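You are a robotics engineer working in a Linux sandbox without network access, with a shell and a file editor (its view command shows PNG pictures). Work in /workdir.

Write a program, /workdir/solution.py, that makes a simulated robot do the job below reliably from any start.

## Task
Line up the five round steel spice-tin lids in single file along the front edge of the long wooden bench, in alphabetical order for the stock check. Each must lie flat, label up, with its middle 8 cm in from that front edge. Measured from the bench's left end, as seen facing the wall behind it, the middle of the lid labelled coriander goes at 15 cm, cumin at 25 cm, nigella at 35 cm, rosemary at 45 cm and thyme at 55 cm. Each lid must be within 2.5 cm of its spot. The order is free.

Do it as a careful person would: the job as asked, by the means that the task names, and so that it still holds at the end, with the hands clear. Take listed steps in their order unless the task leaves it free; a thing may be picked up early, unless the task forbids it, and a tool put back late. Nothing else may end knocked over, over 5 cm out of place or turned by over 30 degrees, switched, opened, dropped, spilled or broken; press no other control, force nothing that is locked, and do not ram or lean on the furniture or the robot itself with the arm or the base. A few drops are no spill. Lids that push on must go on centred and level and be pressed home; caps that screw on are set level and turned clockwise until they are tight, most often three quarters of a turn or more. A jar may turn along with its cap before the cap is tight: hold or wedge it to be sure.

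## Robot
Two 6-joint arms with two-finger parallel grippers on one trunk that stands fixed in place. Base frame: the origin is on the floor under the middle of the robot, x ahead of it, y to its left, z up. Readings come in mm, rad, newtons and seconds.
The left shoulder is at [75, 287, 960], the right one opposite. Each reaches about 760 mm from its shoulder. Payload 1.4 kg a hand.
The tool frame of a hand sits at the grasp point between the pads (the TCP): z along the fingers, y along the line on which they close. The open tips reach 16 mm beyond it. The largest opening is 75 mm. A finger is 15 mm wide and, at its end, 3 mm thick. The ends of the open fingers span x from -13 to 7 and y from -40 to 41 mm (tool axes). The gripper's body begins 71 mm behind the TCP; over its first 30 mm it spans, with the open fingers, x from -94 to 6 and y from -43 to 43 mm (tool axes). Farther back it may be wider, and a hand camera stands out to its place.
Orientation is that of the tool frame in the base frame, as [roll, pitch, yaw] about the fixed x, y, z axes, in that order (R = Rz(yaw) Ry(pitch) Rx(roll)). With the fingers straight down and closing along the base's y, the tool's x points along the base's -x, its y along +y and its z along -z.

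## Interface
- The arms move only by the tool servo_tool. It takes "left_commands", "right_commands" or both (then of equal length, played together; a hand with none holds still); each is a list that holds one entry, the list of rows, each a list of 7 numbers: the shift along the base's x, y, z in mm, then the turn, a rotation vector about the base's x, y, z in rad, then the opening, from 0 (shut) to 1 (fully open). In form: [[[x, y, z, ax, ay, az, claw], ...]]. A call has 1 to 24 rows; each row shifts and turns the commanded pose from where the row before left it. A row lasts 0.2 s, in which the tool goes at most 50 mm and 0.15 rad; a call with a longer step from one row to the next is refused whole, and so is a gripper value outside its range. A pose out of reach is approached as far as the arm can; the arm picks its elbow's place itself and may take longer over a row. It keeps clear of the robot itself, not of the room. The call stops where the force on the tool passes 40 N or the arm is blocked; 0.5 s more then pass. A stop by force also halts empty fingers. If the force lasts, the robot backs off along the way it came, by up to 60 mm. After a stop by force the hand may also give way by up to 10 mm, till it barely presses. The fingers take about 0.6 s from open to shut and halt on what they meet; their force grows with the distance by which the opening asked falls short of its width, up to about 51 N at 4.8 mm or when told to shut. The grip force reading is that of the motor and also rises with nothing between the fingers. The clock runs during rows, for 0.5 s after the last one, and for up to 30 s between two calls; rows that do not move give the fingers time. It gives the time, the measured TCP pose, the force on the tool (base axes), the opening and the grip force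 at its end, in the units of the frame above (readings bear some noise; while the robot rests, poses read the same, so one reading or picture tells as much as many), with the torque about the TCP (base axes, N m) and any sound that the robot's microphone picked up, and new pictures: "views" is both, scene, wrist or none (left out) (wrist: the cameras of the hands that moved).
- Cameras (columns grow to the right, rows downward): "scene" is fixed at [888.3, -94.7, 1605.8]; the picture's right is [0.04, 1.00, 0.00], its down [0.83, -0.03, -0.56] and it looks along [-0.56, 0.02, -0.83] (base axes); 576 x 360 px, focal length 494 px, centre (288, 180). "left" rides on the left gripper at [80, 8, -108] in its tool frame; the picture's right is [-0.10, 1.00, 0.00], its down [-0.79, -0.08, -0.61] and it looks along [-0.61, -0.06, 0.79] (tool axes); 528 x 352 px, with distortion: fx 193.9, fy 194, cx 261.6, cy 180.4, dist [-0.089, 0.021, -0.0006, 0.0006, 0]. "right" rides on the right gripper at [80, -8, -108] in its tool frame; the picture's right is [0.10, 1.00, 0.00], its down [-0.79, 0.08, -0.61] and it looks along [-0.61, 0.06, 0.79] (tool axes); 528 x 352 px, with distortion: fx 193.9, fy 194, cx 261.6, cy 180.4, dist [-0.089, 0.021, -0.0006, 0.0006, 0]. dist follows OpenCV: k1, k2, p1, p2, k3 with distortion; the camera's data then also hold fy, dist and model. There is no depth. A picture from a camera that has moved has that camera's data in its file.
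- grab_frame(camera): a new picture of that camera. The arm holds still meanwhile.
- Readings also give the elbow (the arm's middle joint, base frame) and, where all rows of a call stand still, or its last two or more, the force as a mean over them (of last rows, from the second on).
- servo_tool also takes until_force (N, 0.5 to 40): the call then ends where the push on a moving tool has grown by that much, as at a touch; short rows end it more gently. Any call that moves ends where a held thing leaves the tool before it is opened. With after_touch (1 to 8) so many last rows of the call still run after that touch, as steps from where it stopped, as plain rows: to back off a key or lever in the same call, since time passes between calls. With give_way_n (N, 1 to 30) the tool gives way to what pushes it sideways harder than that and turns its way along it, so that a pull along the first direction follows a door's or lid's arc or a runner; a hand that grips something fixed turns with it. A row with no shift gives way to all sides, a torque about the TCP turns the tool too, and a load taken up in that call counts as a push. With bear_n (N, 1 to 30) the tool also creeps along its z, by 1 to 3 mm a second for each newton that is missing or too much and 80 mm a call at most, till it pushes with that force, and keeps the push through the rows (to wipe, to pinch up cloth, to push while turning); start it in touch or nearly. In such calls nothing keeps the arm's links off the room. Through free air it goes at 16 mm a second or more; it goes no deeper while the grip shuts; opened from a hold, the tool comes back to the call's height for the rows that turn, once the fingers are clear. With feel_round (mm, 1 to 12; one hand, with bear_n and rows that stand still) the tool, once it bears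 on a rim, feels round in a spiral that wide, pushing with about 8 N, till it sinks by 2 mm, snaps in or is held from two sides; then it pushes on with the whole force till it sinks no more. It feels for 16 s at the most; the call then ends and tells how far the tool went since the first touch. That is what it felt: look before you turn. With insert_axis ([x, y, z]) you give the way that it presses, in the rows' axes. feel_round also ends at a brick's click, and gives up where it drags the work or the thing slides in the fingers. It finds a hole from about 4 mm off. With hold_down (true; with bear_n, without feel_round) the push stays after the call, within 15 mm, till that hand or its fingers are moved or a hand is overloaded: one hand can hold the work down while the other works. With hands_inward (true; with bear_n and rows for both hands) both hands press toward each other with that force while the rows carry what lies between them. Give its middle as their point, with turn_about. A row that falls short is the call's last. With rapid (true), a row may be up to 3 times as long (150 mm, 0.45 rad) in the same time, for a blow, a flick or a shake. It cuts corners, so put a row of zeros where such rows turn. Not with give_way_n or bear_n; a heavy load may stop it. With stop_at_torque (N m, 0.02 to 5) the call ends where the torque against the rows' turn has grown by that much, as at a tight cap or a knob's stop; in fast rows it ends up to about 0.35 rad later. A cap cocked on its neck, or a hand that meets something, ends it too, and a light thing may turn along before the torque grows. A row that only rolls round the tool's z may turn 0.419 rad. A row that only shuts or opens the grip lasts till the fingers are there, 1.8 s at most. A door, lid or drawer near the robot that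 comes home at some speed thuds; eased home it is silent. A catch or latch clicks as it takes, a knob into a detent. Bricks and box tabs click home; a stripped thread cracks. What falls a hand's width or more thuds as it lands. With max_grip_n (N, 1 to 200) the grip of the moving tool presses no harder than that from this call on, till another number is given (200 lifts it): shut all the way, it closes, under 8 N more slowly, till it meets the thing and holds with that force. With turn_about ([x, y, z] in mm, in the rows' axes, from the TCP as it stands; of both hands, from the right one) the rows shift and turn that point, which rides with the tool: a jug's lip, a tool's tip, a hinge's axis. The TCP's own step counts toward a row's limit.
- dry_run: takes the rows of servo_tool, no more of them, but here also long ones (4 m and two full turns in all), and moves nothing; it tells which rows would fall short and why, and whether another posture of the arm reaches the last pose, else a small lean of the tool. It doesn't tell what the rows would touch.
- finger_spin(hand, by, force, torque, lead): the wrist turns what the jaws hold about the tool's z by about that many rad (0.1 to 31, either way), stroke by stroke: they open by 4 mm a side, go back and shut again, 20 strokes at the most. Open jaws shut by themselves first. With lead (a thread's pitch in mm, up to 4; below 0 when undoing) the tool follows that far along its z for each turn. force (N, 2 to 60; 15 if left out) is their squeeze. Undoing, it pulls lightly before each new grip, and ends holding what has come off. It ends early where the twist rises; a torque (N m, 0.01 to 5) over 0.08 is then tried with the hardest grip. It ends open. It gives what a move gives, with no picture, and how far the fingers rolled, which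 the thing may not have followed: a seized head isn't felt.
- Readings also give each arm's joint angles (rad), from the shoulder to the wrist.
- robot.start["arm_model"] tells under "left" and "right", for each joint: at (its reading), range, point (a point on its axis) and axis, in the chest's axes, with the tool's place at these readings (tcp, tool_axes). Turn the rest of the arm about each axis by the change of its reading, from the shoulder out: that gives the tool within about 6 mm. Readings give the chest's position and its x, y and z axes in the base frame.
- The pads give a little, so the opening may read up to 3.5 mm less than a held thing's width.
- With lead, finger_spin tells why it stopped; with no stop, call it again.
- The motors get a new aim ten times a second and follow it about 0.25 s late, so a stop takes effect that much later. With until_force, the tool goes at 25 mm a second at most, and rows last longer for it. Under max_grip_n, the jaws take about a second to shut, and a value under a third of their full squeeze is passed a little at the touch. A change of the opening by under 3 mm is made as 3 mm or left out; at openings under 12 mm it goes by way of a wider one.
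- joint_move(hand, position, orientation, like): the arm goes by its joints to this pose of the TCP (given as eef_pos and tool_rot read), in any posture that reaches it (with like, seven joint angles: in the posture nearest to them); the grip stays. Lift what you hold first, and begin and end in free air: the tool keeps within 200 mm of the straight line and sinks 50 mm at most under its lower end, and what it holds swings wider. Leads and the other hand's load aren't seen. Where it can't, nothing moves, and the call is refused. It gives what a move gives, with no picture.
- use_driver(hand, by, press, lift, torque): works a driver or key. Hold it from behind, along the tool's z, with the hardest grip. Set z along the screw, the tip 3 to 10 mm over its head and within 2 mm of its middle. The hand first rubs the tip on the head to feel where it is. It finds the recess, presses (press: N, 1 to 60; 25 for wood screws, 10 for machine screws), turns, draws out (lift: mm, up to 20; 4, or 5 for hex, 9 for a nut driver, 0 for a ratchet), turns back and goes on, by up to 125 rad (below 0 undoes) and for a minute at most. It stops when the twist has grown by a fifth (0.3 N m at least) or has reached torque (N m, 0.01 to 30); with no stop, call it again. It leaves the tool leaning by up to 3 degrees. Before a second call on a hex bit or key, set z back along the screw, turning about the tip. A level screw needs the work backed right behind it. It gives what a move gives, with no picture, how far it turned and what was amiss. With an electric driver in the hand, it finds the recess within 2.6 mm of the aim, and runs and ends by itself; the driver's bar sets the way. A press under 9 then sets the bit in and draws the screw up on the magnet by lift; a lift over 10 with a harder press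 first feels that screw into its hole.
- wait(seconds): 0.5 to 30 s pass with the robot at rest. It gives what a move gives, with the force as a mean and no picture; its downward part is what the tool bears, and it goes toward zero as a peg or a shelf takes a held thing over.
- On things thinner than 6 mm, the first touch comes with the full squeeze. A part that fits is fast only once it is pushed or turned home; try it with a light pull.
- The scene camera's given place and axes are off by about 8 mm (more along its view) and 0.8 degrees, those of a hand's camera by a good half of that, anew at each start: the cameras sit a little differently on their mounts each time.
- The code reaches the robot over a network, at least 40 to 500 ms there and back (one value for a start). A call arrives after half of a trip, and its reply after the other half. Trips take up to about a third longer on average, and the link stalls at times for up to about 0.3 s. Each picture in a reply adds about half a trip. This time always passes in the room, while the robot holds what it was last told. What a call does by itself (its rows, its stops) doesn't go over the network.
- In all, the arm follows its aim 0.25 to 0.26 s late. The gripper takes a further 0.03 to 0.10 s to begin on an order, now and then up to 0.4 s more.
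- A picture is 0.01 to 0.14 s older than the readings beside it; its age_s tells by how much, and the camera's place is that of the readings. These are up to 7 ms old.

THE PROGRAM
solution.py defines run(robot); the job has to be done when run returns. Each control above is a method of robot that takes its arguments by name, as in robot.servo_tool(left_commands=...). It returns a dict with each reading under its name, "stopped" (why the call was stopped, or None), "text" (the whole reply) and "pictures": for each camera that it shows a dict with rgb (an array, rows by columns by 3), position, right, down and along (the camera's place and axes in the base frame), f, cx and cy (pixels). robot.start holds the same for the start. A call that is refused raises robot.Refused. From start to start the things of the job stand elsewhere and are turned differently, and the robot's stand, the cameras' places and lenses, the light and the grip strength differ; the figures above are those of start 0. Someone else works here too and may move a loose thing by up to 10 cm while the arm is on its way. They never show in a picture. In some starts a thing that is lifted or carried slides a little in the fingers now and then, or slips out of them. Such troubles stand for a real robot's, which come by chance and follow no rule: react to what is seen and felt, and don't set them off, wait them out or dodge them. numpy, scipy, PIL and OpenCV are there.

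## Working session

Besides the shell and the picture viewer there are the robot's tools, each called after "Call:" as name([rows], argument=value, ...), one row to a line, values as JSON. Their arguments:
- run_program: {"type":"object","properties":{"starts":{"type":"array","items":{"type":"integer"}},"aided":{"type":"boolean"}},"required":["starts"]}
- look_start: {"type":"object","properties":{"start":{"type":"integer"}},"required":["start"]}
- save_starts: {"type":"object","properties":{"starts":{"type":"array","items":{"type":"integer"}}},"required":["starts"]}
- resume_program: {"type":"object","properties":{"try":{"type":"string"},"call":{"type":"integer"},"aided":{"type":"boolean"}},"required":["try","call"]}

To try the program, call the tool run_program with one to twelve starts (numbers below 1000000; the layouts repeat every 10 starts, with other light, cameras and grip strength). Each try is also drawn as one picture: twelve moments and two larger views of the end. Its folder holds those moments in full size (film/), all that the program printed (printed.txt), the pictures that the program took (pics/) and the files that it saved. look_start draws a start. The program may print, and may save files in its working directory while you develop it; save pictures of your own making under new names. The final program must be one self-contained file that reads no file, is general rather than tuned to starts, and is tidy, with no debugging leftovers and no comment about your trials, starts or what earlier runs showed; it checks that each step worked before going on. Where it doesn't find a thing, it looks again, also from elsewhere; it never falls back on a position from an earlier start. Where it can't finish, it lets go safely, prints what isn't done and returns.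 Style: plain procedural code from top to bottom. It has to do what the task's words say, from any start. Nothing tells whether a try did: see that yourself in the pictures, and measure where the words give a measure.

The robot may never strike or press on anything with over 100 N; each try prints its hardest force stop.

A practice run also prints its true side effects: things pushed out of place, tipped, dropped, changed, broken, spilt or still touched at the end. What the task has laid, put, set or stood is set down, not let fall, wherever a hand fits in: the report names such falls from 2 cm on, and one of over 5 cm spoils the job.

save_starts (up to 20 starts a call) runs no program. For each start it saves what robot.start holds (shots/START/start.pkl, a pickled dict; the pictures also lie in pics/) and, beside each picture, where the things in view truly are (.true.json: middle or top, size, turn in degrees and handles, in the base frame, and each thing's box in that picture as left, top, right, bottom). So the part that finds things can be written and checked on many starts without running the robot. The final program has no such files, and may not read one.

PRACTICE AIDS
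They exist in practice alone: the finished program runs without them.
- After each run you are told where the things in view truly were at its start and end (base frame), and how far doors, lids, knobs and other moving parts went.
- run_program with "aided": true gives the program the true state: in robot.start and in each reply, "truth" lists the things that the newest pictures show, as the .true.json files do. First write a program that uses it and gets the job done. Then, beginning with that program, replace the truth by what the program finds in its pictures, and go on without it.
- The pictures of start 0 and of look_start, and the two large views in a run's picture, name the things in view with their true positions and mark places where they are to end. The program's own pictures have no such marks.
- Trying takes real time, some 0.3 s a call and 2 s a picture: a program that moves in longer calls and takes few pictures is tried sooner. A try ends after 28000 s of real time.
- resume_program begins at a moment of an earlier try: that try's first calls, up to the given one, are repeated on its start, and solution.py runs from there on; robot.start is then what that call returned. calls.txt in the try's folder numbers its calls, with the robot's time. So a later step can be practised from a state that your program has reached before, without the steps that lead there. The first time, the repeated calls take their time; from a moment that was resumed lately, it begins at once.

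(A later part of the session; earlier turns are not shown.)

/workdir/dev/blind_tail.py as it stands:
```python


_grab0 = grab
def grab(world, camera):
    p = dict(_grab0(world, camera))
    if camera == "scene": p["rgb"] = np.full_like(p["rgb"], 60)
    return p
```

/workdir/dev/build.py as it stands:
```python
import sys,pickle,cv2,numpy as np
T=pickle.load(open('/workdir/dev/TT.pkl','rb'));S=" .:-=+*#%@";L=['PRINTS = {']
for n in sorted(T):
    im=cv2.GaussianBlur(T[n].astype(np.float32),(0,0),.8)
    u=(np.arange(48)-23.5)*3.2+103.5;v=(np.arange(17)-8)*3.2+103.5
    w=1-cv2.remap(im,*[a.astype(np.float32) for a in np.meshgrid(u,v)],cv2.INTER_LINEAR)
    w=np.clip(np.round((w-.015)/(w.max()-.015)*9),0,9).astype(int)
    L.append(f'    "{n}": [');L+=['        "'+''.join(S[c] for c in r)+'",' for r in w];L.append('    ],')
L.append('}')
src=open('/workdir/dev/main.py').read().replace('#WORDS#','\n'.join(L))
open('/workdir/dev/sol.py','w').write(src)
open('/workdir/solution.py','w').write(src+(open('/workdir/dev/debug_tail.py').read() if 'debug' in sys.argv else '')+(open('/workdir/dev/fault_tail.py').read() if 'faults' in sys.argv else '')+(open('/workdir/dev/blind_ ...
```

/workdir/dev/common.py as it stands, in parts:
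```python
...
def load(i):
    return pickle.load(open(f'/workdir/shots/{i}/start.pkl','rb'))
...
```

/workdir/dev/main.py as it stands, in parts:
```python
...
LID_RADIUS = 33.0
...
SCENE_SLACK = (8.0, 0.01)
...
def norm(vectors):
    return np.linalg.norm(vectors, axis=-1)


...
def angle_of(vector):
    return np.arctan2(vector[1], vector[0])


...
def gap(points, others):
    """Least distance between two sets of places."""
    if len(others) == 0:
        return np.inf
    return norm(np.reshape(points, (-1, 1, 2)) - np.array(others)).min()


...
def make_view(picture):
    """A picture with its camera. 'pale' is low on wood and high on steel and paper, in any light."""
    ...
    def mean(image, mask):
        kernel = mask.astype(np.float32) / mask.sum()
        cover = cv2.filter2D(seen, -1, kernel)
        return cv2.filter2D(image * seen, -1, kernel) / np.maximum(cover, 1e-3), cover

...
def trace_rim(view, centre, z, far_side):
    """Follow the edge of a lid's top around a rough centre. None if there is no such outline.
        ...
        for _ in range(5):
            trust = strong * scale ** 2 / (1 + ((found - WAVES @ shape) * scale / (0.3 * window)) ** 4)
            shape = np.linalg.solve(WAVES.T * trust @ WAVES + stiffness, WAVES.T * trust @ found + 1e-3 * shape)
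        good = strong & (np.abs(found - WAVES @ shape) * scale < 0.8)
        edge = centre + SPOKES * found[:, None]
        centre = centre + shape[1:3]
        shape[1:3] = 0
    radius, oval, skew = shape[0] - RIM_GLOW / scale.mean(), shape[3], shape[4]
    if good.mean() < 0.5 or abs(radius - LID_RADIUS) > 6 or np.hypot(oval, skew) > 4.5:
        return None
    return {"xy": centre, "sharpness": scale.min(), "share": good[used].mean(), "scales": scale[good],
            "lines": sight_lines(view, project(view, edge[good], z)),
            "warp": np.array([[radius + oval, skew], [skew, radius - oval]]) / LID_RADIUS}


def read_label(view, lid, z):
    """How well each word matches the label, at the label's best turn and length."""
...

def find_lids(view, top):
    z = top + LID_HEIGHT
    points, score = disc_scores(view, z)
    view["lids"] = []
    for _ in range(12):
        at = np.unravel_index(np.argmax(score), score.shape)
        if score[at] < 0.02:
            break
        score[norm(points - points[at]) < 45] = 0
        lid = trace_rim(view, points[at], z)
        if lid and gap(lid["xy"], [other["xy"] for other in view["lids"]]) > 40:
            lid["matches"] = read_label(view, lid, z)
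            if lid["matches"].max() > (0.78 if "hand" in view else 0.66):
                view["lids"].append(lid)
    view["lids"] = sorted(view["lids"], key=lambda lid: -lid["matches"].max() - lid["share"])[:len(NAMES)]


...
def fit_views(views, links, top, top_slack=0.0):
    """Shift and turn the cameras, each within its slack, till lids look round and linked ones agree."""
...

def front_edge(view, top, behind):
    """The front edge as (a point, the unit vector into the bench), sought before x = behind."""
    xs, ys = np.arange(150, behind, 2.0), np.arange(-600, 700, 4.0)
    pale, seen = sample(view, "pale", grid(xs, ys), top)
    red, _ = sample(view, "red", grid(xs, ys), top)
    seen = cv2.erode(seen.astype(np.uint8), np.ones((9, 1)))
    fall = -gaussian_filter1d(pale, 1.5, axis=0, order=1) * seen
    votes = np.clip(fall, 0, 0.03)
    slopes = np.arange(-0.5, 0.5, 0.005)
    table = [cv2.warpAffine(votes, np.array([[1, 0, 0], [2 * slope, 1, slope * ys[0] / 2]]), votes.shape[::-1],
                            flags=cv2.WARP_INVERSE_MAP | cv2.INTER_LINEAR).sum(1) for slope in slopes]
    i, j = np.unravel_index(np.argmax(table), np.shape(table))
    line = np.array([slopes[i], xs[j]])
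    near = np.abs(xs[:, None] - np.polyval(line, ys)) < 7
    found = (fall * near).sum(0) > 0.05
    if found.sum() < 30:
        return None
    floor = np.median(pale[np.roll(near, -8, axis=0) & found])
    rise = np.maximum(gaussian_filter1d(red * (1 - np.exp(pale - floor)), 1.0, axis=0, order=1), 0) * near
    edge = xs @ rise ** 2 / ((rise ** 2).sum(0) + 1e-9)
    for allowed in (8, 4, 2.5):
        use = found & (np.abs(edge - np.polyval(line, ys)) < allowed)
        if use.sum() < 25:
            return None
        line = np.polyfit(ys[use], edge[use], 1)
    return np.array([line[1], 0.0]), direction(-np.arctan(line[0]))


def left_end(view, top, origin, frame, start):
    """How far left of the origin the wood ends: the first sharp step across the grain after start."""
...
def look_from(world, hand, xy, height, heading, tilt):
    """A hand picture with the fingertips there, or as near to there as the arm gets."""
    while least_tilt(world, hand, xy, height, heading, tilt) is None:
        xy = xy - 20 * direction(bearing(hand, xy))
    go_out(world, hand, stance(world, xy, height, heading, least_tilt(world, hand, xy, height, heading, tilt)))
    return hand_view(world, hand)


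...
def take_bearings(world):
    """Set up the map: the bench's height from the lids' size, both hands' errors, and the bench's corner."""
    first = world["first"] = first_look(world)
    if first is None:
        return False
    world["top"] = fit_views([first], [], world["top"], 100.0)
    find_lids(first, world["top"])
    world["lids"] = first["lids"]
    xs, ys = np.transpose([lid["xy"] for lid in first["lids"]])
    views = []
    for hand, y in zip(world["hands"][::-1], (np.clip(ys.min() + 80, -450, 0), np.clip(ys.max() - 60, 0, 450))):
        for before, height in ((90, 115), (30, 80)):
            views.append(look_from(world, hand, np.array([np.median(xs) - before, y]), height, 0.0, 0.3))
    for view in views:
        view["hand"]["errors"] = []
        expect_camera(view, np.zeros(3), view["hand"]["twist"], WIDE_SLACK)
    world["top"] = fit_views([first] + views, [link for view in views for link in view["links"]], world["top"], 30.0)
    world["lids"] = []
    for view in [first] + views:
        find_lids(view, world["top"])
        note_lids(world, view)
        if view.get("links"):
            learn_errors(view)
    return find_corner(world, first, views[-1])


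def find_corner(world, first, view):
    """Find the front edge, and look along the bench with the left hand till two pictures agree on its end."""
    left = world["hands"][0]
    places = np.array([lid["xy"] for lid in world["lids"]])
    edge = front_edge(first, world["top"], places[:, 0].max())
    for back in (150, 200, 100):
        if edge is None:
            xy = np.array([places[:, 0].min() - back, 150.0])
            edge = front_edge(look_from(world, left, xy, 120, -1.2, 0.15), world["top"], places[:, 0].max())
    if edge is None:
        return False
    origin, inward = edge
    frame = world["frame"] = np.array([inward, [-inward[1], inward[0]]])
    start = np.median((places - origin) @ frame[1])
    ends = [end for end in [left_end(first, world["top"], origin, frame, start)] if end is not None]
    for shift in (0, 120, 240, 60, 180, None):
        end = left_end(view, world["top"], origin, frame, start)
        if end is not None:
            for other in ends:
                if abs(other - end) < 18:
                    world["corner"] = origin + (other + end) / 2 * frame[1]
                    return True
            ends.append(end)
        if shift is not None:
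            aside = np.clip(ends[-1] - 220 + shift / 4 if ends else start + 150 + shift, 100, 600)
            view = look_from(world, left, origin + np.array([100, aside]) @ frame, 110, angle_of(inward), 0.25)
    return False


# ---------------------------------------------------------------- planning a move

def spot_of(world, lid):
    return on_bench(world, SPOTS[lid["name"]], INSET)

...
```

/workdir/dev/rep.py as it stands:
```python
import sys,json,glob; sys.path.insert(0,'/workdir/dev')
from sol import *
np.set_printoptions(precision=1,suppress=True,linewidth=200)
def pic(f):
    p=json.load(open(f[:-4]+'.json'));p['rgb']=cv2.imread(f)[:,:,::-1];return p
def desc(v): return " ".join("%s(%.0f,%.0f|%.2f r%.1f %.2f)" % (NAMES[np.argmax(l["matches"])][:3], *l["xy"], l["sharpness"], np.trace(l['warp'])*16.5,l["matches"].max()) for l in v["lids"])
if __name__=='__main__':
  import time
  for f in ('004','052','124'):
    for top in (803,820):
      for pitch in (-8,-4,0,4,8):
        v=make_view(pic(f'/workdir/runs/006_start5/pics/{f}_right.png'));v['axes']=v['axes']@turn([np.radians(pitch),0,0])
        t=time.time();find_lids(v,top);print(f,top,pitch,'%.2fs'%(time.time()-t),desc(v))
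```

```bash
cd /workdir; python3 - <<'E'
p='/workdir/dev/main.py';s=open(p).read()
def rep(a,b):
    global s
    assert s.count(a)==1,a
    s=s.replace(a,b)
rep('''    if good.mean() < 0.5 or abs(radius - LID_RADIUS) > 6 or np.hypot(oval, skew) > 4.5:
        return None
    return {"xy": centre, "sharpness": scale.min(), "share": good[used].mean(), "scales": scale[good],
''','''    share = good[used].mean()
    if share < (0.8 if far_side else 0.55) or abs(radius - LID_RADIUS) > 6 or np.hypot(oval, skew) > 4.5:
        return None
    return {"xy": centre, "sharpness": scale.min(), "share": share, "scales": scale[good],
''')
rep('''def find_lids(view, top):
''','''def examine(view, centre, z):
    """The lid around a rough centre, by whichever outline makes its label read best; None if it is no lid."""
    best, needed = None, 0.78 if "hand" in view else 0.66
    for far_side in (False, True):
        lid = trace_rim(view, centre, z, far_side) if needed < 0.97 else None
        if lid:
            lid["matches"] = read_label(view, lid, z)
            if lid["matches"].max() > needed:
                best, needed = lid, lid["matches"].max() + 0.015
    return best


def find_lids(view, top):
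''')
rep('''        lid = trace_rim(view, points[at], z)
        if lid and gap(lid["xy"], [other["xy"] for other in view["lids"]]) > 40:
            lid["matches"] = read_label(view, lid, z)
            if lid["matches"].max() > (0.78 if "hand" in view else 0.66):
                view["lids"].append(lid)
''','''        lid = examine(view, points[at], z)
        if lid and gap(lid["xy"], [other["xy"] for other in view["lids"]]) > 40:
            view["lids"].append(lid)
''')
rep('''def front_edge(view, top, behind):
    """The front edge as (a point, the unit vector into the bench), sought before x = behind."""
    xs, ys = np.arange(150, behind, 2.0), np.arange(-600, 700, 4.0)
''','''def front_edge(view, top, places):
    """The front edge as (a point, the unit vector into the bench). It lies before all these places."""
    xs, ys = np.arange(150, places[:, 0].max(), 2.0), np.arange(-600, 700, 4.0)
''')
rep('''    i, j = np.unravel_index(np.argmax(table), np.shape(table))
''','''    farthest = (places[:, 0] - slopes[:, None] * places[:, 1]).min(1) - 20
    i, j = np.unravel_index(np.argmax(table * (xs < farthest[:, None])), np.shape(table))
''')
a=s.index('def find_corner(');b=s.index('# ---------------------------------------------------------------- planning a move')
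s=s[:a]+'''def find_corner(world, first, view):
    """Find the front edge, and look along the bench with the left hand till two pictures agree on its end."""
    left = world["hands"][0]
    places = np.array([lid["xy"] for lid in world["lids"] if lid["share"] > 0.7])
    edge = front_edge(first, world["top"], places)
    for back in (120, 170, 70):
        if edge is None:
            xy = np.array([places[:, 0].min() - back, max(places[:, 1].max() - 40, 0)])
            edge = front_edge(look_from(world, left, xy, 120, -1.0, 0.15), world["top"], places)
    if edge is None:
        return False
    origin, inward = edge
    frame = world["frame"] = np.array([inward, [-inward[1], inward[0]]])
    start = np.median((places - origin) @ frame[1])
    ends = [end for end in [left_end(first, world["top"], origin, frame, start)] if end is not None]
    for shift in (0, 120, 240, 60, 180, None):
        end = left_end(view, world["top"], origin, frame, start)
        if end is not None:
            agreed = [(other + end) / 2 for other in ends if abs(other - end) < 18]
            if agreed:
                ends = agreed
                break
            if len(view["links"]) > 1:
                ends.append(end)
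        if shift is not None:
            aside = np.clip(ends[-1] - 220 + shift / 4 if ends else start + 150 + shift, 100, 600)
            view = look_from(world, left, origin + np.array([100, aside]) @ frame, 110, angle_of(inward), 0.25)
    if ends:
        world["corner"] = origin + ends[0] * frame[1]
    return bool(ends)


'''+s[b:]
s=s.replace('''for lid in world["lids"] if lid["share"] > 0.7])''','''for lid in first["lids"]])''')
open(p,'w').write(s)
E
python3 dev/build.py debug blind
cat > dev/scene2.py <<'E'
import sys; sys.path.insert(0,'/workdir/dev')
from rep import *
import sol
tr=sol.trace_rim
def one(f):
    s=int(f.split('start')[-1].split('/')[0]);t=json.load(open(glob.glob(f'/workdir/shots/{s%10}/**/*scene*.true.json',recursive=True)[0]))
    T=np.array([complex(*x['centre'][:2]) for x in t['things'] if 'lid' in x['name']]);o=[]
    for mode in (0,1):
        sol.trace_rim=tr if mode else (lambda v,c,z,far: None if far else tr(v,c,z,far))
        v=make_view(pic(f));v['prior']=(v['pos'],v['axes'],v['pos'],*SCENE_SLACK);find_lids(v,840.)
        top=fit_views([v],[],840.,100.);find_lids(v,top)
        b=np.array([complex(*l['xy']) for l in v['lids']]);a=T[np.abs(b[:,None]-T).argmin(1)]
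        A=np.vdot(a-a.mean(),b-b.mean())/np.vdot(a-a.mean(),a-a.mean())
        e=front_edge(v,top,np.array([l['xy'] for l in v['lids']]))
        o.append('n%d far%d top%.0f scale%.3f res%.1f edge%s'%(len(b),sum(len(l['lines'])<31 for l in v['lids']),top,abs(A),np.abs((a-a.mean())*A+b.mean()-b).max(),e and round(e[0][0])))
    return s,o[0] if o[0]==o[1] else o
if __name__=='__main__':
    from multiprocessing import Pool
    with Pool(2) as P:
        for r in P.imap(one,sorted(glob.glob('runs/009_start*/pics/000_scene.png')+glob.glob('runs/01[012]_start*/pics/000_scene.png'))): print(*r,flush=True)
E
time OMP_NUM_THREADS=1 python3 dev/scene2.py
```

```text
20 n5 far0 top813 scale1.001 res0.6 edge329
21 n5 far0 top810 scale1.003 res0.3 edge406
22 n5 far0 top803 scale1.003 res0.4 edge392
23 n5 far0 top830 scale0.982 res0.9 edge354
24 n5 far0 top827 scale0.990 res0.8 edge342
25 n5 far0 top832 scale0.998 res0.3 edge346
26 n5 far0 top841 scale0.998 res0.4 edge375
27 n5 far0 top814 scale0.975 res1.4 edge369
28 n5 far0 top820 scale0.989 res0.6 edge331
29 n5 far0 top813 scale1.007 res0.3 edge351
30 n5 far0 top848 scale0.982 res0.6 edge330
31 n5 far0 top836 scale0.987 res0.6 edge393
100 n5 far0 top830 scale0.991 res0.6 edge334
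101 n5 far0 top828 scale1.003 res0.6 edge370
102 n5 far0 top824 scale0.987 res0.5 edge388
103 n5 far0 top824 scale1.004 res0.6 edge331
104 ['n5 far0 top799 scale0.983 res1.1 edge345', 'n5 far0 top801 scale0.985 res1.0 edge345']
105 n5 far0 top834 scale0.990 res0.7 edge356
106 n5 far0 top806 scale0.990 res0.9 edge400
107 n5 far0 top801 scale0.980 res0.9 edge329
108 n5 far0 top831 scale0.987 res0.6 edge326
109 n5 far0 top820 scale1.004 res0.6 edge336
104 ['n5 far0 top799 scale0.983 res1.1 edge345', 'n5 far0 top801 scale0.985 res1.0 edge345']
107 n5 far0 top801 scale0.980 res0.9 edge329
110 n5 far0 top812 scale0.988 res1.1 edge341
111 n5 far0 top802 scale0.988 res1.4 edge394
112 n5 far0 top807 scale1.003 res0.7 edge407
113 n5 far0 top812 scale0.997 res0.6 edge338
114 n5 far0 top799 scale0.996 res1.3 edge332
115 n5 far0 top818 scale0.996 res0.8 edge345
116 n5 far0 top827 scale0.982 res0.9 edge396
117 n5 far0 top822 scale0.994 res0.1 edge356
118 ['n5 far0 top812 scale0.981 res1.0 edge344', 'n5 far1 top813 scale0.983 res1.7 edge344']
119 n5 far0 top783 scale0.995 res1.1 edge346
120 n5 far0 top825 scale0.999 res0.4 edge332
121 n5 far0 top829 scale1.003 res0.5 edge378
123 n5 far0 top809 scale1.009 res0.5 edge350
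127 n5 far0 top791 scale0.999 res1.2 edge342
128 ['n5 far0 top792 scale0.981 res1.2 edge339', 'n5 far2 top794 scale0.988 res0.7 edge342']
real	3m49.982s
user	7m12.933s
sys	0m14.143s
```

```bash
cd /workdir; python3 - <<'E'
p='/workdir/dev/main.py';s=open(p).read()
s=s.replace('''(places[:, 0] - slopes[:, None] * places[:, 1]).min(1) - 20''','''np.median(places[:, 0] - slopes[:, None] * places[:, 1], axis=1) - LID_RADIUS''')
s=s.replace("It lies before all these places.","It lies before the lids' places.")
open(p,'w').write(s)
E
python3 dev/build.py debug blind
```

```text
(no output)
```

Call:
run_program(starts=[120,121,123,127,128,108], aided=true)

```text
start 120: the program ran to its end; ended at 280 s after 109 calls; force stops 0; side effects: none; picture: runs/013_start120/film.png
truly, at the start (base frame, mm): coriander tin lid middle [530.0, -57.0, 827.0], turned 180.0 degrees; long bench top [480.0, -450.0, 820.0], turned 180.0 degrees; cumin tin lid middle [570.0, 53.0, 827.0], turned 180.0 degrees; nigella tin lid middle [530.0, -227.0, 827.0], turned 180.0 degrees; rosemary tin lid middle [590.0, -142.0, 827.0], turned 180.0 degrees; thyme tin lid middle [540.0, -347.0, 827.0], turned 180.0 degrees
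truly, at the end (base frame, mm): coriander tin lid middle [430.0, 235.0, 827.0], turned -153.0 degrees; long bench top [480.0, -450.0, 820.0], turned 180.0 degrees; cumin tin lid middle [426.0, 136.0, 827.0], turned -178.0 degrees; nigella tin lid middle [434.0, 39.0, 827.0], turned -147.0 degrees; rosemary tin lid middle [432.0, -65.0, 827.0], turned -164.0 degrees; thyme tin lid middle [432.0, -166.0, 827.0], turned -154.0 degrees
Done: all five lids lie at their spots.

start 121: the program ran to its end; ended at 313 s after 117 calls; force stops 0; side effects: none; picture: runs/013_start121/film.png
truly, at the start (base frame, mm): coriander tin lid middle [580.0, 79.0, 827.0], turned 180.0 degrees; long bench top [530.0, -450.0, 820.0], turned 180.0 degrees; cumin tin lid middle [620.0, 189.0, 827.0], turned 180.0 degrees; nigella tin lid middle [580.0, -91.0, 827.0], turned 180.0 degrees; rosemary tin lid middle [640.0, -6.0, 827.0], turned 180.0 degrees; thyme tin lid middle [590.0, -211.0, 827.0], turned 180.0 degrees
truly, at the end (base frame, mm): coriander tin lid middle [479.0, 227.0, 827.0], turned -167.0 degrees; long bench top [530.0, -450.0, 820.0], turned 180.0 degrees; cumin tin lid middle [479.0, 131.0, 827.0], turned 173.0 degrees; nigella tin lid middle [483.0, 30.0, 827.0], turned -164.0 degrees; rosemary tin lid middle [482.0, -70.0, 827.0], turned -178.0 degrees; thyme tin lid middle [481.0, -169.0, 827.0], turned -174.0 degrees
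Done: all five lids lie at their spots.

start 123: the program ran to its end; ended at 272 s after 109 calls; force stops 0; side effects: none; picture: runs/013_start123/film.png
truly, at the start (base frame, mm): coriander tin lid middle [530.0, 193.0, 827.0], turned 180.0 degrees; long bench top [480.0, -400.0, 820.0], turned 180.0 degrees; cumin tin lid middle [570.0, 303.0, 827.0], turned 180.0 degrees; nigella tin lid middle [530.0, 23.0, 827.0], turned 180.0 degrees; rosemary tin lid middle [590.0, 108.0, 827.0], turned 180.0 degrees; thyme tin lid middle [540.0, -97.0, 827.0], turned 180.0 degrees
truly, at the end (base frame, mm): coriander tin lid middle [430.0, 281.0, 827.0], turned -170.0 degrees; long bench top [480.0, -400.0, 820.0], turned 180.0 degrees; cumin tin lid middle [431.0, 180.0, 827.0], turned 162.0 degrees; nigella tin lid middle [431.0, 82.0, 827.0], turned -179.0 degrees; rosemary tin lid middle [429.0, -16.0, 827.0], turned 159.0 degrees; thyme tin lid middle [432.0, -116.0, 827.0], turned -176.0 degrees
Done: all five lids lie at their spots.

start 127: the program ran to its end; ended at 292 s after 103 calls; force stops 0; side effects: none; picture: runs/013_start127/film.png
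truly, at the start (base frame, mm): coriander tin lid middle [530.0, 270.0, 827.0], turned 180.0 degrees; long bench top [480.0, -400.0, 820.0], turned 180.0 degrees; cumin tin lid middle [570.0, 380.0, 827.0], turned 180.0 degrees; nigella tin lid middle [530.0, 100.0, 827.0], turned 180.0 degrees; rosemary tin lid middle [590.0, 185.0, 827.0], turned 180.0 degrees; thyme tin lid middle [540.0, -20.0, 827.0], turned 180.0 degrees
truly, at the end (base frame, mm): coriander tin lid middle [430.0, 280.0, 827.0], turned -180.0 degrees; long bench top [480.0, -400.0, 820.0], turned 180.0 degrees; cumin tin lid middle [433.0, 178.0, 827.0], turned 153.0 degrees; nigella tin lid middle [431.0, 84.0, 827.0], turned 172.0 degrees; rosemary tin lid middle [430.0, -20.0, 827.0], turned 153.0 degrees; thyme tin lid middle [427.0, -117.0, 827.0], turned 176.0 degrees
Done: all five lids lie at their spots.

start 128: the program ran to its end; ended at 137 s after 33 calls; force stops 0; side effects: none; picture: runs/013_start128/film.png
truly, at the start (base frame, mm): coriander tin lid middle [530.0, -125.0, 827.0], turned 180.0 degrees; long bench top [480.0, -500.0, 820.0], turned 180.0 degrees; cumin tin lid middle [570.0, -15.0, 827.0], turned 180.0 degrees; nigella tin lid middle [530.0, -295.0, 827.0], turned 180.0 degrees; rosemary tin lid middle [590.0, -210.0, 827.0], turned 180.0 degrees; thyme tin lid middle [540.0, -415.0, 827.0], turned 180.0 degrees
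truly, at the end (base frame, mm): coriander tin lid middle [530.0, -125.0, 827.0], turned 180.0 degrees; long bench top [480.0, -500.0, 820.0], turned 180.0 degrees; cumin tin lid middle [570.0, -15.0, 827.0], turned 180.0 degrees; nigella tin lid middle [530.0, -295.0, 827.0], turned 180.0 degrees; rosemary tin lid middle [590.0, -210.0, 827.0], turned 180.0 degrees; thyme tin lid middle [540.0, -415.0, 827.0], turned 180.0 degrees
Not done: the lids and the bench's corner were not found; nothing was moved

start 108: the program ran to its end; ended at 914 s after 427 calls; force stops 0; side effects: nigella tin/cap on the floor; rosemary tin/cap on the floor; rosemary tin/cap was dropped, not set down; thyme tin/cap was dropped, not set down; nigella tin/cap was dropped, not set down; picture: runs/013_start108/film.png
truly, at the start (base frame, mm): coriander tin lid middle [530.0, -125.0, 827.0], turned 180.0 degrees; long bench top [480.0, -500.0, 820.0], turned 180.0 degrees; cumin tin lid middle [570.0, -15.0, 827.0], turned 180.0 degrees; nigella tin lid middle [530.0, -295.0, 827.0], turned 180.0 degrees; rosemary tin lid middle [590.0, -210.0, 827.0], turned 180.0 degrees; thyme tin lid middle [540.0, -415.0, 827.0], turned 180.0 degrees
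truly, at the end (base frame, mm): coriander tin lid middle [367.0, 243.0, 827.0], turned -141.0 degrees; long bench top [480.0, -500.0, 820.0], turned 180.0 degrees; cumin tin lid middle [363.0, 133.0, 827.0], turned -157.0 degrees; rosemary tin lid middle [378.0, -66.0, 7.0], turned -30.0 degrees
Done: all five lids lie at their spots.
```

```bash
cd /workdir; for s in 108 128; do echo == $s; sed '/BEARINGS/q' runs/013_start$s/debug.txt | grep -vE 'lock_on|move [lr] [4-9] \[ ?234' | cut -c1-230; done; grep -h BEAR runs/013_start12[0137]/debug.txt; python3 - <<'E'
import cv2,glob,numpy as np
fs=sorted(glob.glob('/workdir/runs/013_start108/pics/*left.png'))[2:8]+sorted(glob.glob('/workdir/runs/013_start128/pics/*left.png'))[3:9]
ims=[cv2.putText(cv2.imread(f),f.split('start')[-1],(5,20),0,.6,(0,255,0),2) for f in fs]
cv2.imwrite('/workdir/dev/o.png',np.vstack([np.hstack(ims[i:i+3]) for i in (0,3,6,9)]))
E
```

```text
== 108
  6.6    move l 1 [470.  149.9 150. ] err [-2.7  1.5  4.8] F [-6.1, 2.8, -2.2] w 75.1 
  6.6   view l links 0 shift [0. 0. 0.] twist [0. 0. 0.] tipcam [ -6.6 -13.3 141.8] cor(554,-7|0.46 0.90 0.90) cor(494,-100|0.47 0.83 0.74) cum(694,531|0.25 0.85 0.83)
first 824.3655478444616 cor(554,-7|0.46 0.90 0.90) cor(494,-100|0.47 0.83 0.74) cum(694,531|0.25 0.85 0.83)
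 36.8    move r 5 [462.8 -21.4 115. ] err [-1.3  0.6  4.1] F [-7.7, -6.5, -3.6] w 75.1 
 36.8   view r links 2 shift [-12.2  13.3 -24.6] twist [2.8 4.9 5.8] tipcam [ -6.6 -20.6 140.8] nig(465,-260|0.48 0.94 0.90) cum(554,-4|0.49 0.96 0.95) ros(533,-188|0.42 0.89 0.87) cor(493,-104|0.61 0.85 0.78)
 48.8    move r 1 [522.8 -21.4  80. ] err [-3.2 -0.3 -2.6] F [-8.6, -4.8, -1.9] w 75.1 
 48.8   view r links 1 shift [-23.9  14.7 -34.1] twist [5.6 2.7 5.1] tipcam [ -6.5 -20.6 141. ] cor(494,-101|0.90 0.97 0.91) ros(539,-193|0.56 0.97 0.92) cum(550,1|0.64 0.97 0.90)
 58.1    move l 3 [462.8 450.  115. ] err [-1.9 -0.   2.7] F [-8.7, -3.5, -2.3] w 75.1 
 58.1   view l links 0 shift [0. 0. 0.] twist [0. 0. 0.] tipcam [ -6.3 -12.6 140.8] ros(685,655|0.18 0.91 0.91)
 65.8    move l 1 [522.8 450.   80. ] err [0.9 0.8 0.3] F [-6.8, -1.6, -0.1] w 75.1 
 65.8   view l links 0 shift [0. 0. 0.] twist [0. 0. 0.] tipcam [ -6.4 -12.4 140.3] 
 82.4    move l 1 [390.  492.3 120. ] err [ 2.7  2.8 -7. ] F [3.6, 1.7, 1.3] w 75.1 
 82.4   view l links 0 shift [0. 0. 0.] twist [0. 0. 0.] tipcam [ -6.3 -12.3 140.4] 
  left_end 413.1171145775492
  left_end 363.6171145775492
 88.2    move l 1 [411.2 175.2 110. ] err [-5.4 -2.6  5. ] F [-2.1, 1.6, -0.5] w 75.1 
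 88.2   view l links 0 shift [0. 0. 0.] twist [0. 0. 0.] tipcam [ -6.4 -12.4 140.5] nig(487,-306|0.16 0.84 0.81) cor(512,-148|0.22 0.81 0.79) nig(596,469|0.28 0.92 0.92)
  left_end 371.1171145775492
102.1    move l 1 [415.8 204.8 110. ] err [2.9 1.2 3. ] F [-0.5, -0.3, 0.4] w 75.1 
102.1   view l links 0 shift [0. 0. 0.] twist [0. 0. 0.] tipcam [ -6.4 -12.5 140.7] cum(606,-70|0.17 0.84 0.79)
  left_end 452.1171145775492
114.6    move l 1 [420.5 234.5 110. ] err [ 0.9  1.3 -1.8] F [0.4, -0.6, 2.2] w 75.1 
114.6   view l links 1 shift [10.5 -3.9 40.9] twist [-6.   2.8 -2.3] tipcam [ -6.5 -12.5 140.7] cor(568,-11|0.26 0.86 0.84) ros(701,605|0.22 0.97 0.95)
  left_end 399.6171145775492
114.6 BEARINGS True top 810.8531950216624 corner [345.6 401.4] angle -8.94904238235446
== 128
  7.8    move l 1 [470. 150. 150.] err [-2.9 -0.3  1.7] F [-6.6, 2.6, -2.9] w 74.9 
  7.8   view l links 0 shift [0. 0. 0.] twist [0. 0. 0.] tipcam [ -3.4 -12.4 143.8] cor(550,-15|0.43 0.88 0.88)
 32.1    move r 4 [ 470. -150.  150.] err [-1.   0.7  3.1] F [-6.4, -2.6, -3.0] w 74.9 
 32.1   view r links 0 shift [0. 0. 0.] twist [0. 0. 0.] tipcam [ -6.  -18.  146.5] cum(570,-14|0.42 0.97 0.92) cor(529,-122|0.58 0.98 0.95) thy(534,-410|0.41 0.97 0.89) ros(586,-207|0.44 0.96 0.95) nig(526,-291|0.51 0.98 0.91)
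first 824.658749427727 cum(570,-14|0.42 0.97 0.92) cor(529,-122|0.58 0.98 0.95) thy(534,-410|0.41 0.97 0.89) ros(586,-207|0.44 0.96 0.95) nig(526,-291|0.51 0.98 0.91)
 48.0    move r 1 [ 443.6 -330.5  115. ] err [ 1.4 -0.5 -6.7] F [3.8, -0.6, 1.1] w 74.9 
 48.0   view r links 3 shift [-4.5  6.5 -1.2] twist [ 1.1  3.5 -0.8] tipcam [ -6.1 -17.8 146.2] cum(570,-13|0.27 0.96 0.94) cor(529,-122|0.39 0.96 0.92) nig(526,-291|0.52 0.98 0.88)
 61.6    move r 1 [ 503.6 -330.5   80. ] err [-3.1  0.6  4.2] F [-6.4, 0.6, -2.1] w 74.9 
 61.6   view r links 5 shift [-7.2  6.9 -0.1] twist [ 1.4  3.6 -0.6] tipcam [ -6.1 -17.8 146. ] nig(526,-291|0.71 0.98 0.85) cor(529,-121|0.46 0.98 0.93) ros(586,-208|0.42 0.97 0.94) cum(570,-13|0.29 0.95 0.93) thy(534,-411|0.64 0
 67.9    move r 3 [ 234.2 -479.3  150. ] err [ 2.9  2.9 -1. ] F [-1.2, 1.7, -0.9] w 74.9 
 73.3    move l 5 [443.6   0.  115. ] err [-0.3  0.8  3.5] F [-7.1, 5.8, -3.1] w 74.9 
 73.3   view l links 4 shift [0.9 4.4 4.6] twist [ 0.2  2.1 -6.1] tipcam [ -3.4 -12.5 144. ] cor(529,-123|0.46 0.98 0.95) cum(571,-13|0.42 0.95 0.94) cor(526,-291|0.34 0.93 0.93) ros(586,-207|0.31 0.93 0.91)
 91.6    move l 1 [503.6   0.   80. ] err [-2.5 -1.2  0.6] F [-10.0, 8.5, -2.0] w 74.9 
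 91.6   view l links 4 shift [-0.5  1.8  1.8] twist [ 0.7  2.3 -5.8] tipcam [ -3.4 -12.6 143.9] cor(529,-123|0.53 0.96 0.93) ros(585,-206|0.31 0.92 0.90) cum(570,-14|0.49 0.97 0.94) ros(526,-291|0.34 0.83 0.80)
108.4    move l 1 [409.   0. 120.] err [ -0.4   5.  -14.3] F [1.5, -0.9, -1.3] w 74.9 
108.4   view l links 2 shift [12.5 -4.4 22.1] twist [ 5.2  7.  -7.3] tipcam [ -3.4 -12.5 144. ] cor(530,-126|0.36 0.91 0.90) ros(572,-16|0.47 0.82 0.79)
  left_end None
  left_end None
114.2    move l 1 [451.1  99.5 110. ] err [-2.3 -2.2  5.3] F [2.2, -1.0, -0.1] w 74.9 
114.2   view l links 0 shift [12.2 -4.4 21.5] twist [ 5.2  7.  -7.3] tipcam [ -3.4 -12.5 144. ] cor(542,-127|0.29 0.87 0.83)
  left_end 348.613428451804
117.3    move l 1 [451.1  99.5 110. ] err [0.8 0.7 1.5] F [-0.3, -0.8, -0.6] w 74.9 
117.3   view l links 0 shift [12.1 -4.4 21.4] twist [ 5.2  7.  -7.3] tipcam [ -3.4 -12.5 144. ] 
  left_end 314.113428451804
124.8    move l 1 [451.5 180.1 110. ] err [0.6 0.3 0.3] F [4.2, -2.1, 1.5] w 74.9 
124.8   view l links 0 shift [12.3 -4.4 21.8] twist [ 5.2  7.  -7.3] tipcam [ -3.5 -12.5 144. ] cum(581,-18|0.28 0.92 0.92)
  left_end -188.38657154819603
128.4    move l 1 [451.1  99.5 110. ] err [-2.2  0.1  7.1] F [-4.8, 3.0, -2.0] w 74.9 
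128.4   view l links 0 shift [12.2 -4.4 21.5] twist [ 5.2  7.  -7.3] tipcam [ -3.4 -12.5 144. ] cor(539,-131|0.29 0.90 0.86)
  left_end 341.113428451804
131.3    move l 1 [451.2 120.1 110. ] err [ 1.8 -1.3 -1.8] F [1.7, -1.2, 0.8] w 74.9 
131.3   view l links 0 shift [12.2 -4.4 21.5] twist [ 5.2  7.  -7.3] tipcam [ -3.4 -12.5 144. ] cor(599,-36|0.32 0.94 0.94)
  left_end 350.113428451804
131.3 BEARINGS False top 819.5737658996383 corner None angle -0.28496604754846155
 94.7 BEARINGS True top 813.7346784566677 corner [351.1 386.2] angle -0.08319104731896775
102.7 BEARINGS True top 817.3023238125328 corner [401.4 378.6] angle 0.2912817703768118
 90.6 BEARINGS True top 815.5391825128326 corner [356.6 437.9] angle -0.6316911103284425
 98.3 BEARINGS True top 816.8897075919176 corner [349.6 430.7] angle 0.2257198108538478
```

View /workdir/dev/o.png

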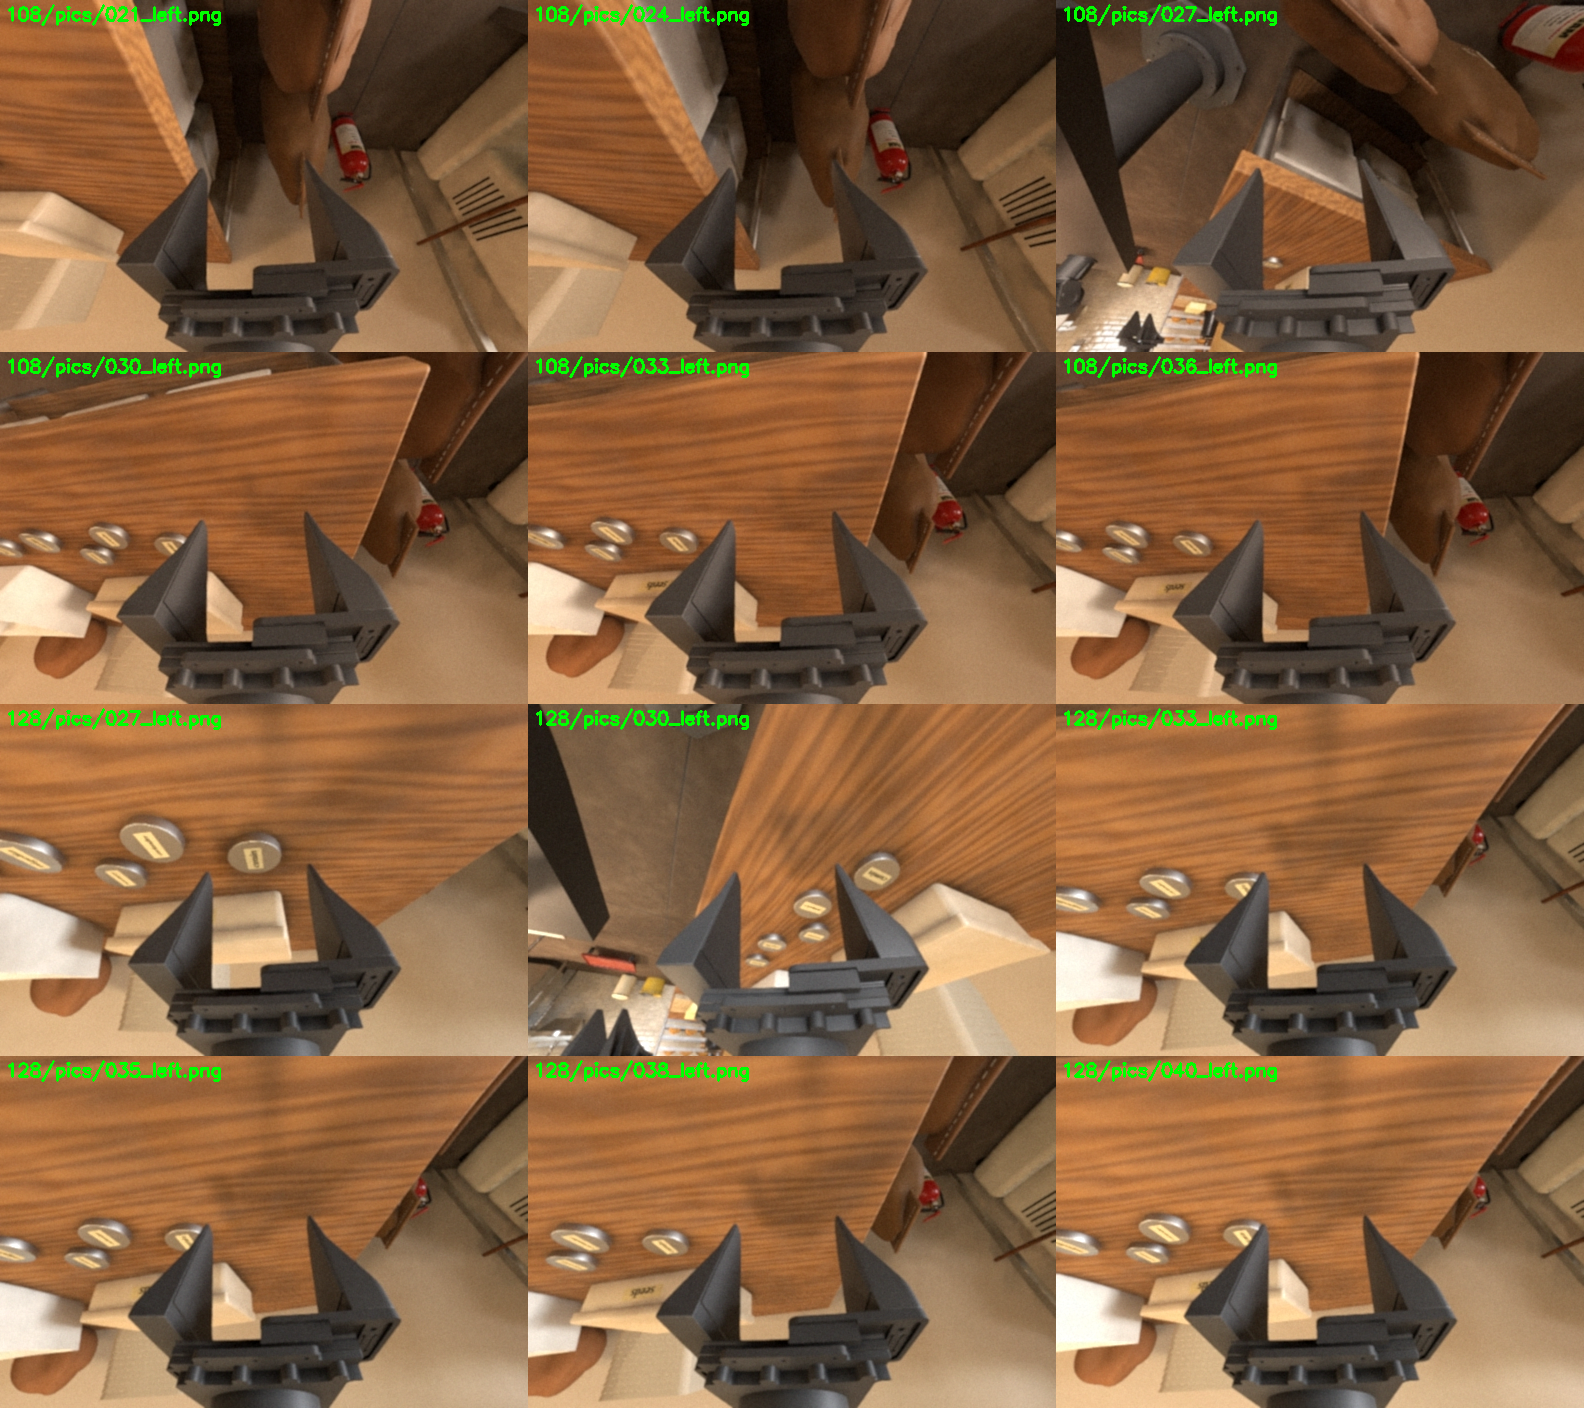

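```bash
cd /workdir; cat > dev/jumps.py <<'E'
import sys,glob,re,numpy as np
J=[]
for run in sys.argv[1:]:
  for d in glob.glob('/workdir/runs/%s_start*'%run):
    last={};cnt={'l':0,'r':0}
    for l in open(d+'/debug.txt'):
        if ' view ' in l:
            h=l.split()[2];b=[np.array(x.split(),float) for x in re.findall(r'\[(.*?)\]',l)];cnt[h]+=1
            if h in last and cnt[h]>3: J.append((np.linalg.norm(b[1]-last[h][1]),abs(b[0][2]-last[h][0][2]),d.split('/')[-1],l.strip()[:200]))
            last[h]=b
q=[50,90,99,100];print(len(J),'twist jump',np.percentile([j[0] for j in J],q).round(1),'z jump',np.percentile([j[1] for j in J],q).round(1))
for j in sorted(J,key=lambda j:-j[0])[:8]: print('%.1f %.1f %s %s'%j)
print()
for j in sorted(J,key=lambda j:-j[1])[:8]: print('%.1f %.1f %s %s'%j)
E
python3 dev/jumps.py 008 009 010 011
```

```text
937 twist jump [ 0.4  1.1  5.7 17.7] z jump [ 0.7  3.1  7.3 10.8]
17.7 7.7 010_start104 653.0   view l links 1 shift [-1.7 -1.4  2.2] twist [-1.9 -0.5  2.2] tipcam [ -3.3 -18.6 140.9] thy(452,-160|0.58 0.98 0.83)
17.4 7.5 010_start104 875.0   view l links 1 shift [  0.3 -15.   -5.8] twist [-12.6  12.8   5.9] tipcam [ -3.3 -18.6 140.9] nig(445,-43|0.73 0.97 0.80)
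16.7 6.4 010_start104 913.4   view l links 1 shift [-5.3 -0.4 -2.8] twist [-1.7  0.9  2.7] tipcam [ -3.3 -18.6 140.9] cor(429,234|0.87 0.97 0.90)
15.7 0.1 010_start104 559.4   view l links 1 shift [-12.6  20.2   2.2] twist [-10.8  14.6   5.8] tipcam [ -3.2 -18.6 140.9] nig(434,-5|0.56 0.97 0.87)
6.5 0.4 011_start107 115.7   view l links 2 shift [-3.2 -2.2  1.6] twist [ 2.7 -1.5  7.4] tipcam [  0.3 -16.4 143.9] ros(588,189|0.45 0.99 0.94) nig(527,95|0.52 0.96 0.88) thy(521,-23|0.30 0.91 0.90)
6.3 0.5 011_start113 307.2   view l links 2 shift [ 6.4 -9.3  3.6] twist [-5.3 -2.5 -6.9] tipcam [ -6.6 -22.2 141.6] nig(528,32|0.66 0.97 0.86) ros(591,115|0.49 0.98 0.93) thy(460,-131|0.41 0.97 0.85)
6.2 9.5 010_start104 597.3   view r links 1 shift [ 1.7 -5.  -3.6] twist [ 2.1  0.8 -3.3] tipcam [  0.1 -12.2 138. ] thy(432,-171|0.76 0.95 0.85)
5.9 2.2 010_start104 703.1   view r links 1 shift [-5.7 -0.1 -2.1] twist [ 2.2  0.  -2.7] tipcam [  0.1 -12.3 137.9] thy(437,-162|0.57 0.98 0.86)

1.6 10.8 011_start118 234.8   view l links 3 shift [-4.7  5.8 -2.5] twist [ 0.9  1.4 -7.1] tipcam [  2.  -18.7 146.1] cor(492,-73|0.50 0.98 0.93) nig(438,-14|1.10 0.97 0.78) thy(434,-213|0.29 0.85 0.77)
0.6 10.6 010_start105 431.5   view r links 2 shift [  2.9 -10.    0.7] twist [0.7 5.4 0.6] tipcam [  1.7 -15.9 144. ] thy(428,-107|0.92 0.99 0.82) ros(433,-10|0.62 0.95 0.93)
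5.3 10.3 010_start104 509.8   view r links 1 shift [ 0.7 -5.1  5.1] twist [ 0.2  5.9 -2.8] tipcam [  0.1 -12.2 138. ] cor(429,132|0.24 0.95 0.94) cor(431,219|0.16 0.93 0.92)
0.5 10.0 009_start29 72.9   view l links 2 shift [-2.4  0.5 -4.5] twist [ 0.2  2.7 -3.4] tipcam [ -3.2 -19.  142. ] cum(573,99|0.52 0.97 0.86) cor(533,-12|0.40 0.96 0.91)
6.2 9.5 010_start104 597.3   view r links 1 shift [ 1.7 -5.  -3.6] twist [ 2.1  0.8 -3.3] tipcam [  0.1 -12.2 138. ] thy(432,-171|0.76 0.95 0.85)
5.7 7.8 008_start15 240.0   view r links 2 shift [ -5.3 -14.7 -10.7] twist [0.7 5.  0.8] tipcam [  1.3 -17.7 137.2] thy(424,-124|0.94 0.99 0.81) ros(424,-23|0.62 0.98 0.94)
0.2 7.8 010_start104 567.7   view l links 1 shift [-5.3 -7.9 -5.6] twist [-10.7  14.5   5.6] tipcam [ -3.2 -18.6 140.9] nig(437,-46|0.39 0.92 0.83)
17.7 7.7 010_start104 653.0   view l links 1 shift [-1.7 -1.4  2.2] twist [-1.9 -0.5  2.2] tipcam [ -3.3 -18.6 140.9] thy(452,-160|0.58 0.98 0.83)
```

```bash
cd /workdir; ls; ls dev; wc -l dev/main.py; cat dev/build.py
```

```text
dev
pics
runs
shots
solution.py
start0
D.pkl
TT.pkl
TT0.pkl
acc.pkl
blind_tail.py
build.py
common.py
debug_tail.py
edge1.py
edge2.py
edge3.py
endstat.py
false1.py
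fault_tail.py
jumps.py
kin.py
lab1.py
lab2.py
lib0.py
m0.png
m10.png
main.py
main_v1.py
main_v2.py
main_v3.py
miss.py
mont.py
mont2.py
o.png
o1.py
picks.py
plansim.py
pnp.py
pnp.txt
read1.py
read2.py
read3.py
read4.py
rep.py
rows.pkl
scene1.py
scene2.py
sol.py
summ.py
sym.py
t.png
t1.py
t2.py
tile.py
tip1.py
tip2.py
two.pkl
two.py
vis.py
w.png
wall1.py
why.py
999 dev/main.py
import sys,pickle,cv2,numpy as np
T=pickle.load(open('/workdir/dev/TT.pkl','rb'));S=" .:-=+*#%@";L=['PRINTS = {']
for n in sorted(T):
    im=cv2.GaussianBlur(T[n].astype(np.float32),(0,0),.8)
    u=(np.arange(48)-23.5)*3.2+103.5;v=(np.arange(17)-8)*3.2+103.5
    w=1-cv2.remap(im,*[a.astype(np.float32) for a in np.meshgrid(u,v)],cv2.INTER_LINEAR)
    w=np.clip(np.round((w-.015)/(w.max()-.015)*9),0,9).astype(int)
    L.append(f'    "{n}": [');L+=['        "'+''.join(S[c] for c in r)+'",' for r in w];L.append('    ],')
L.append('}')
src=open('/workdir/dev/main.py').read().replace('#WORDS#','\n'.join(L))
open('/workdir/dev/sol.py','w').write(src)
open('/workdir/solution.py','w').write(src+(open('/workdir/dev/debug_tail.py').read() if 'debug' in sys.argv else '')+(open('/workdir/dev/fault_tail.py').read() if 'faults' in sys.argv else '')+(open('/workdir/dev/blind_tail.py').read() if 'blind' in sys.argv else ''))
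```

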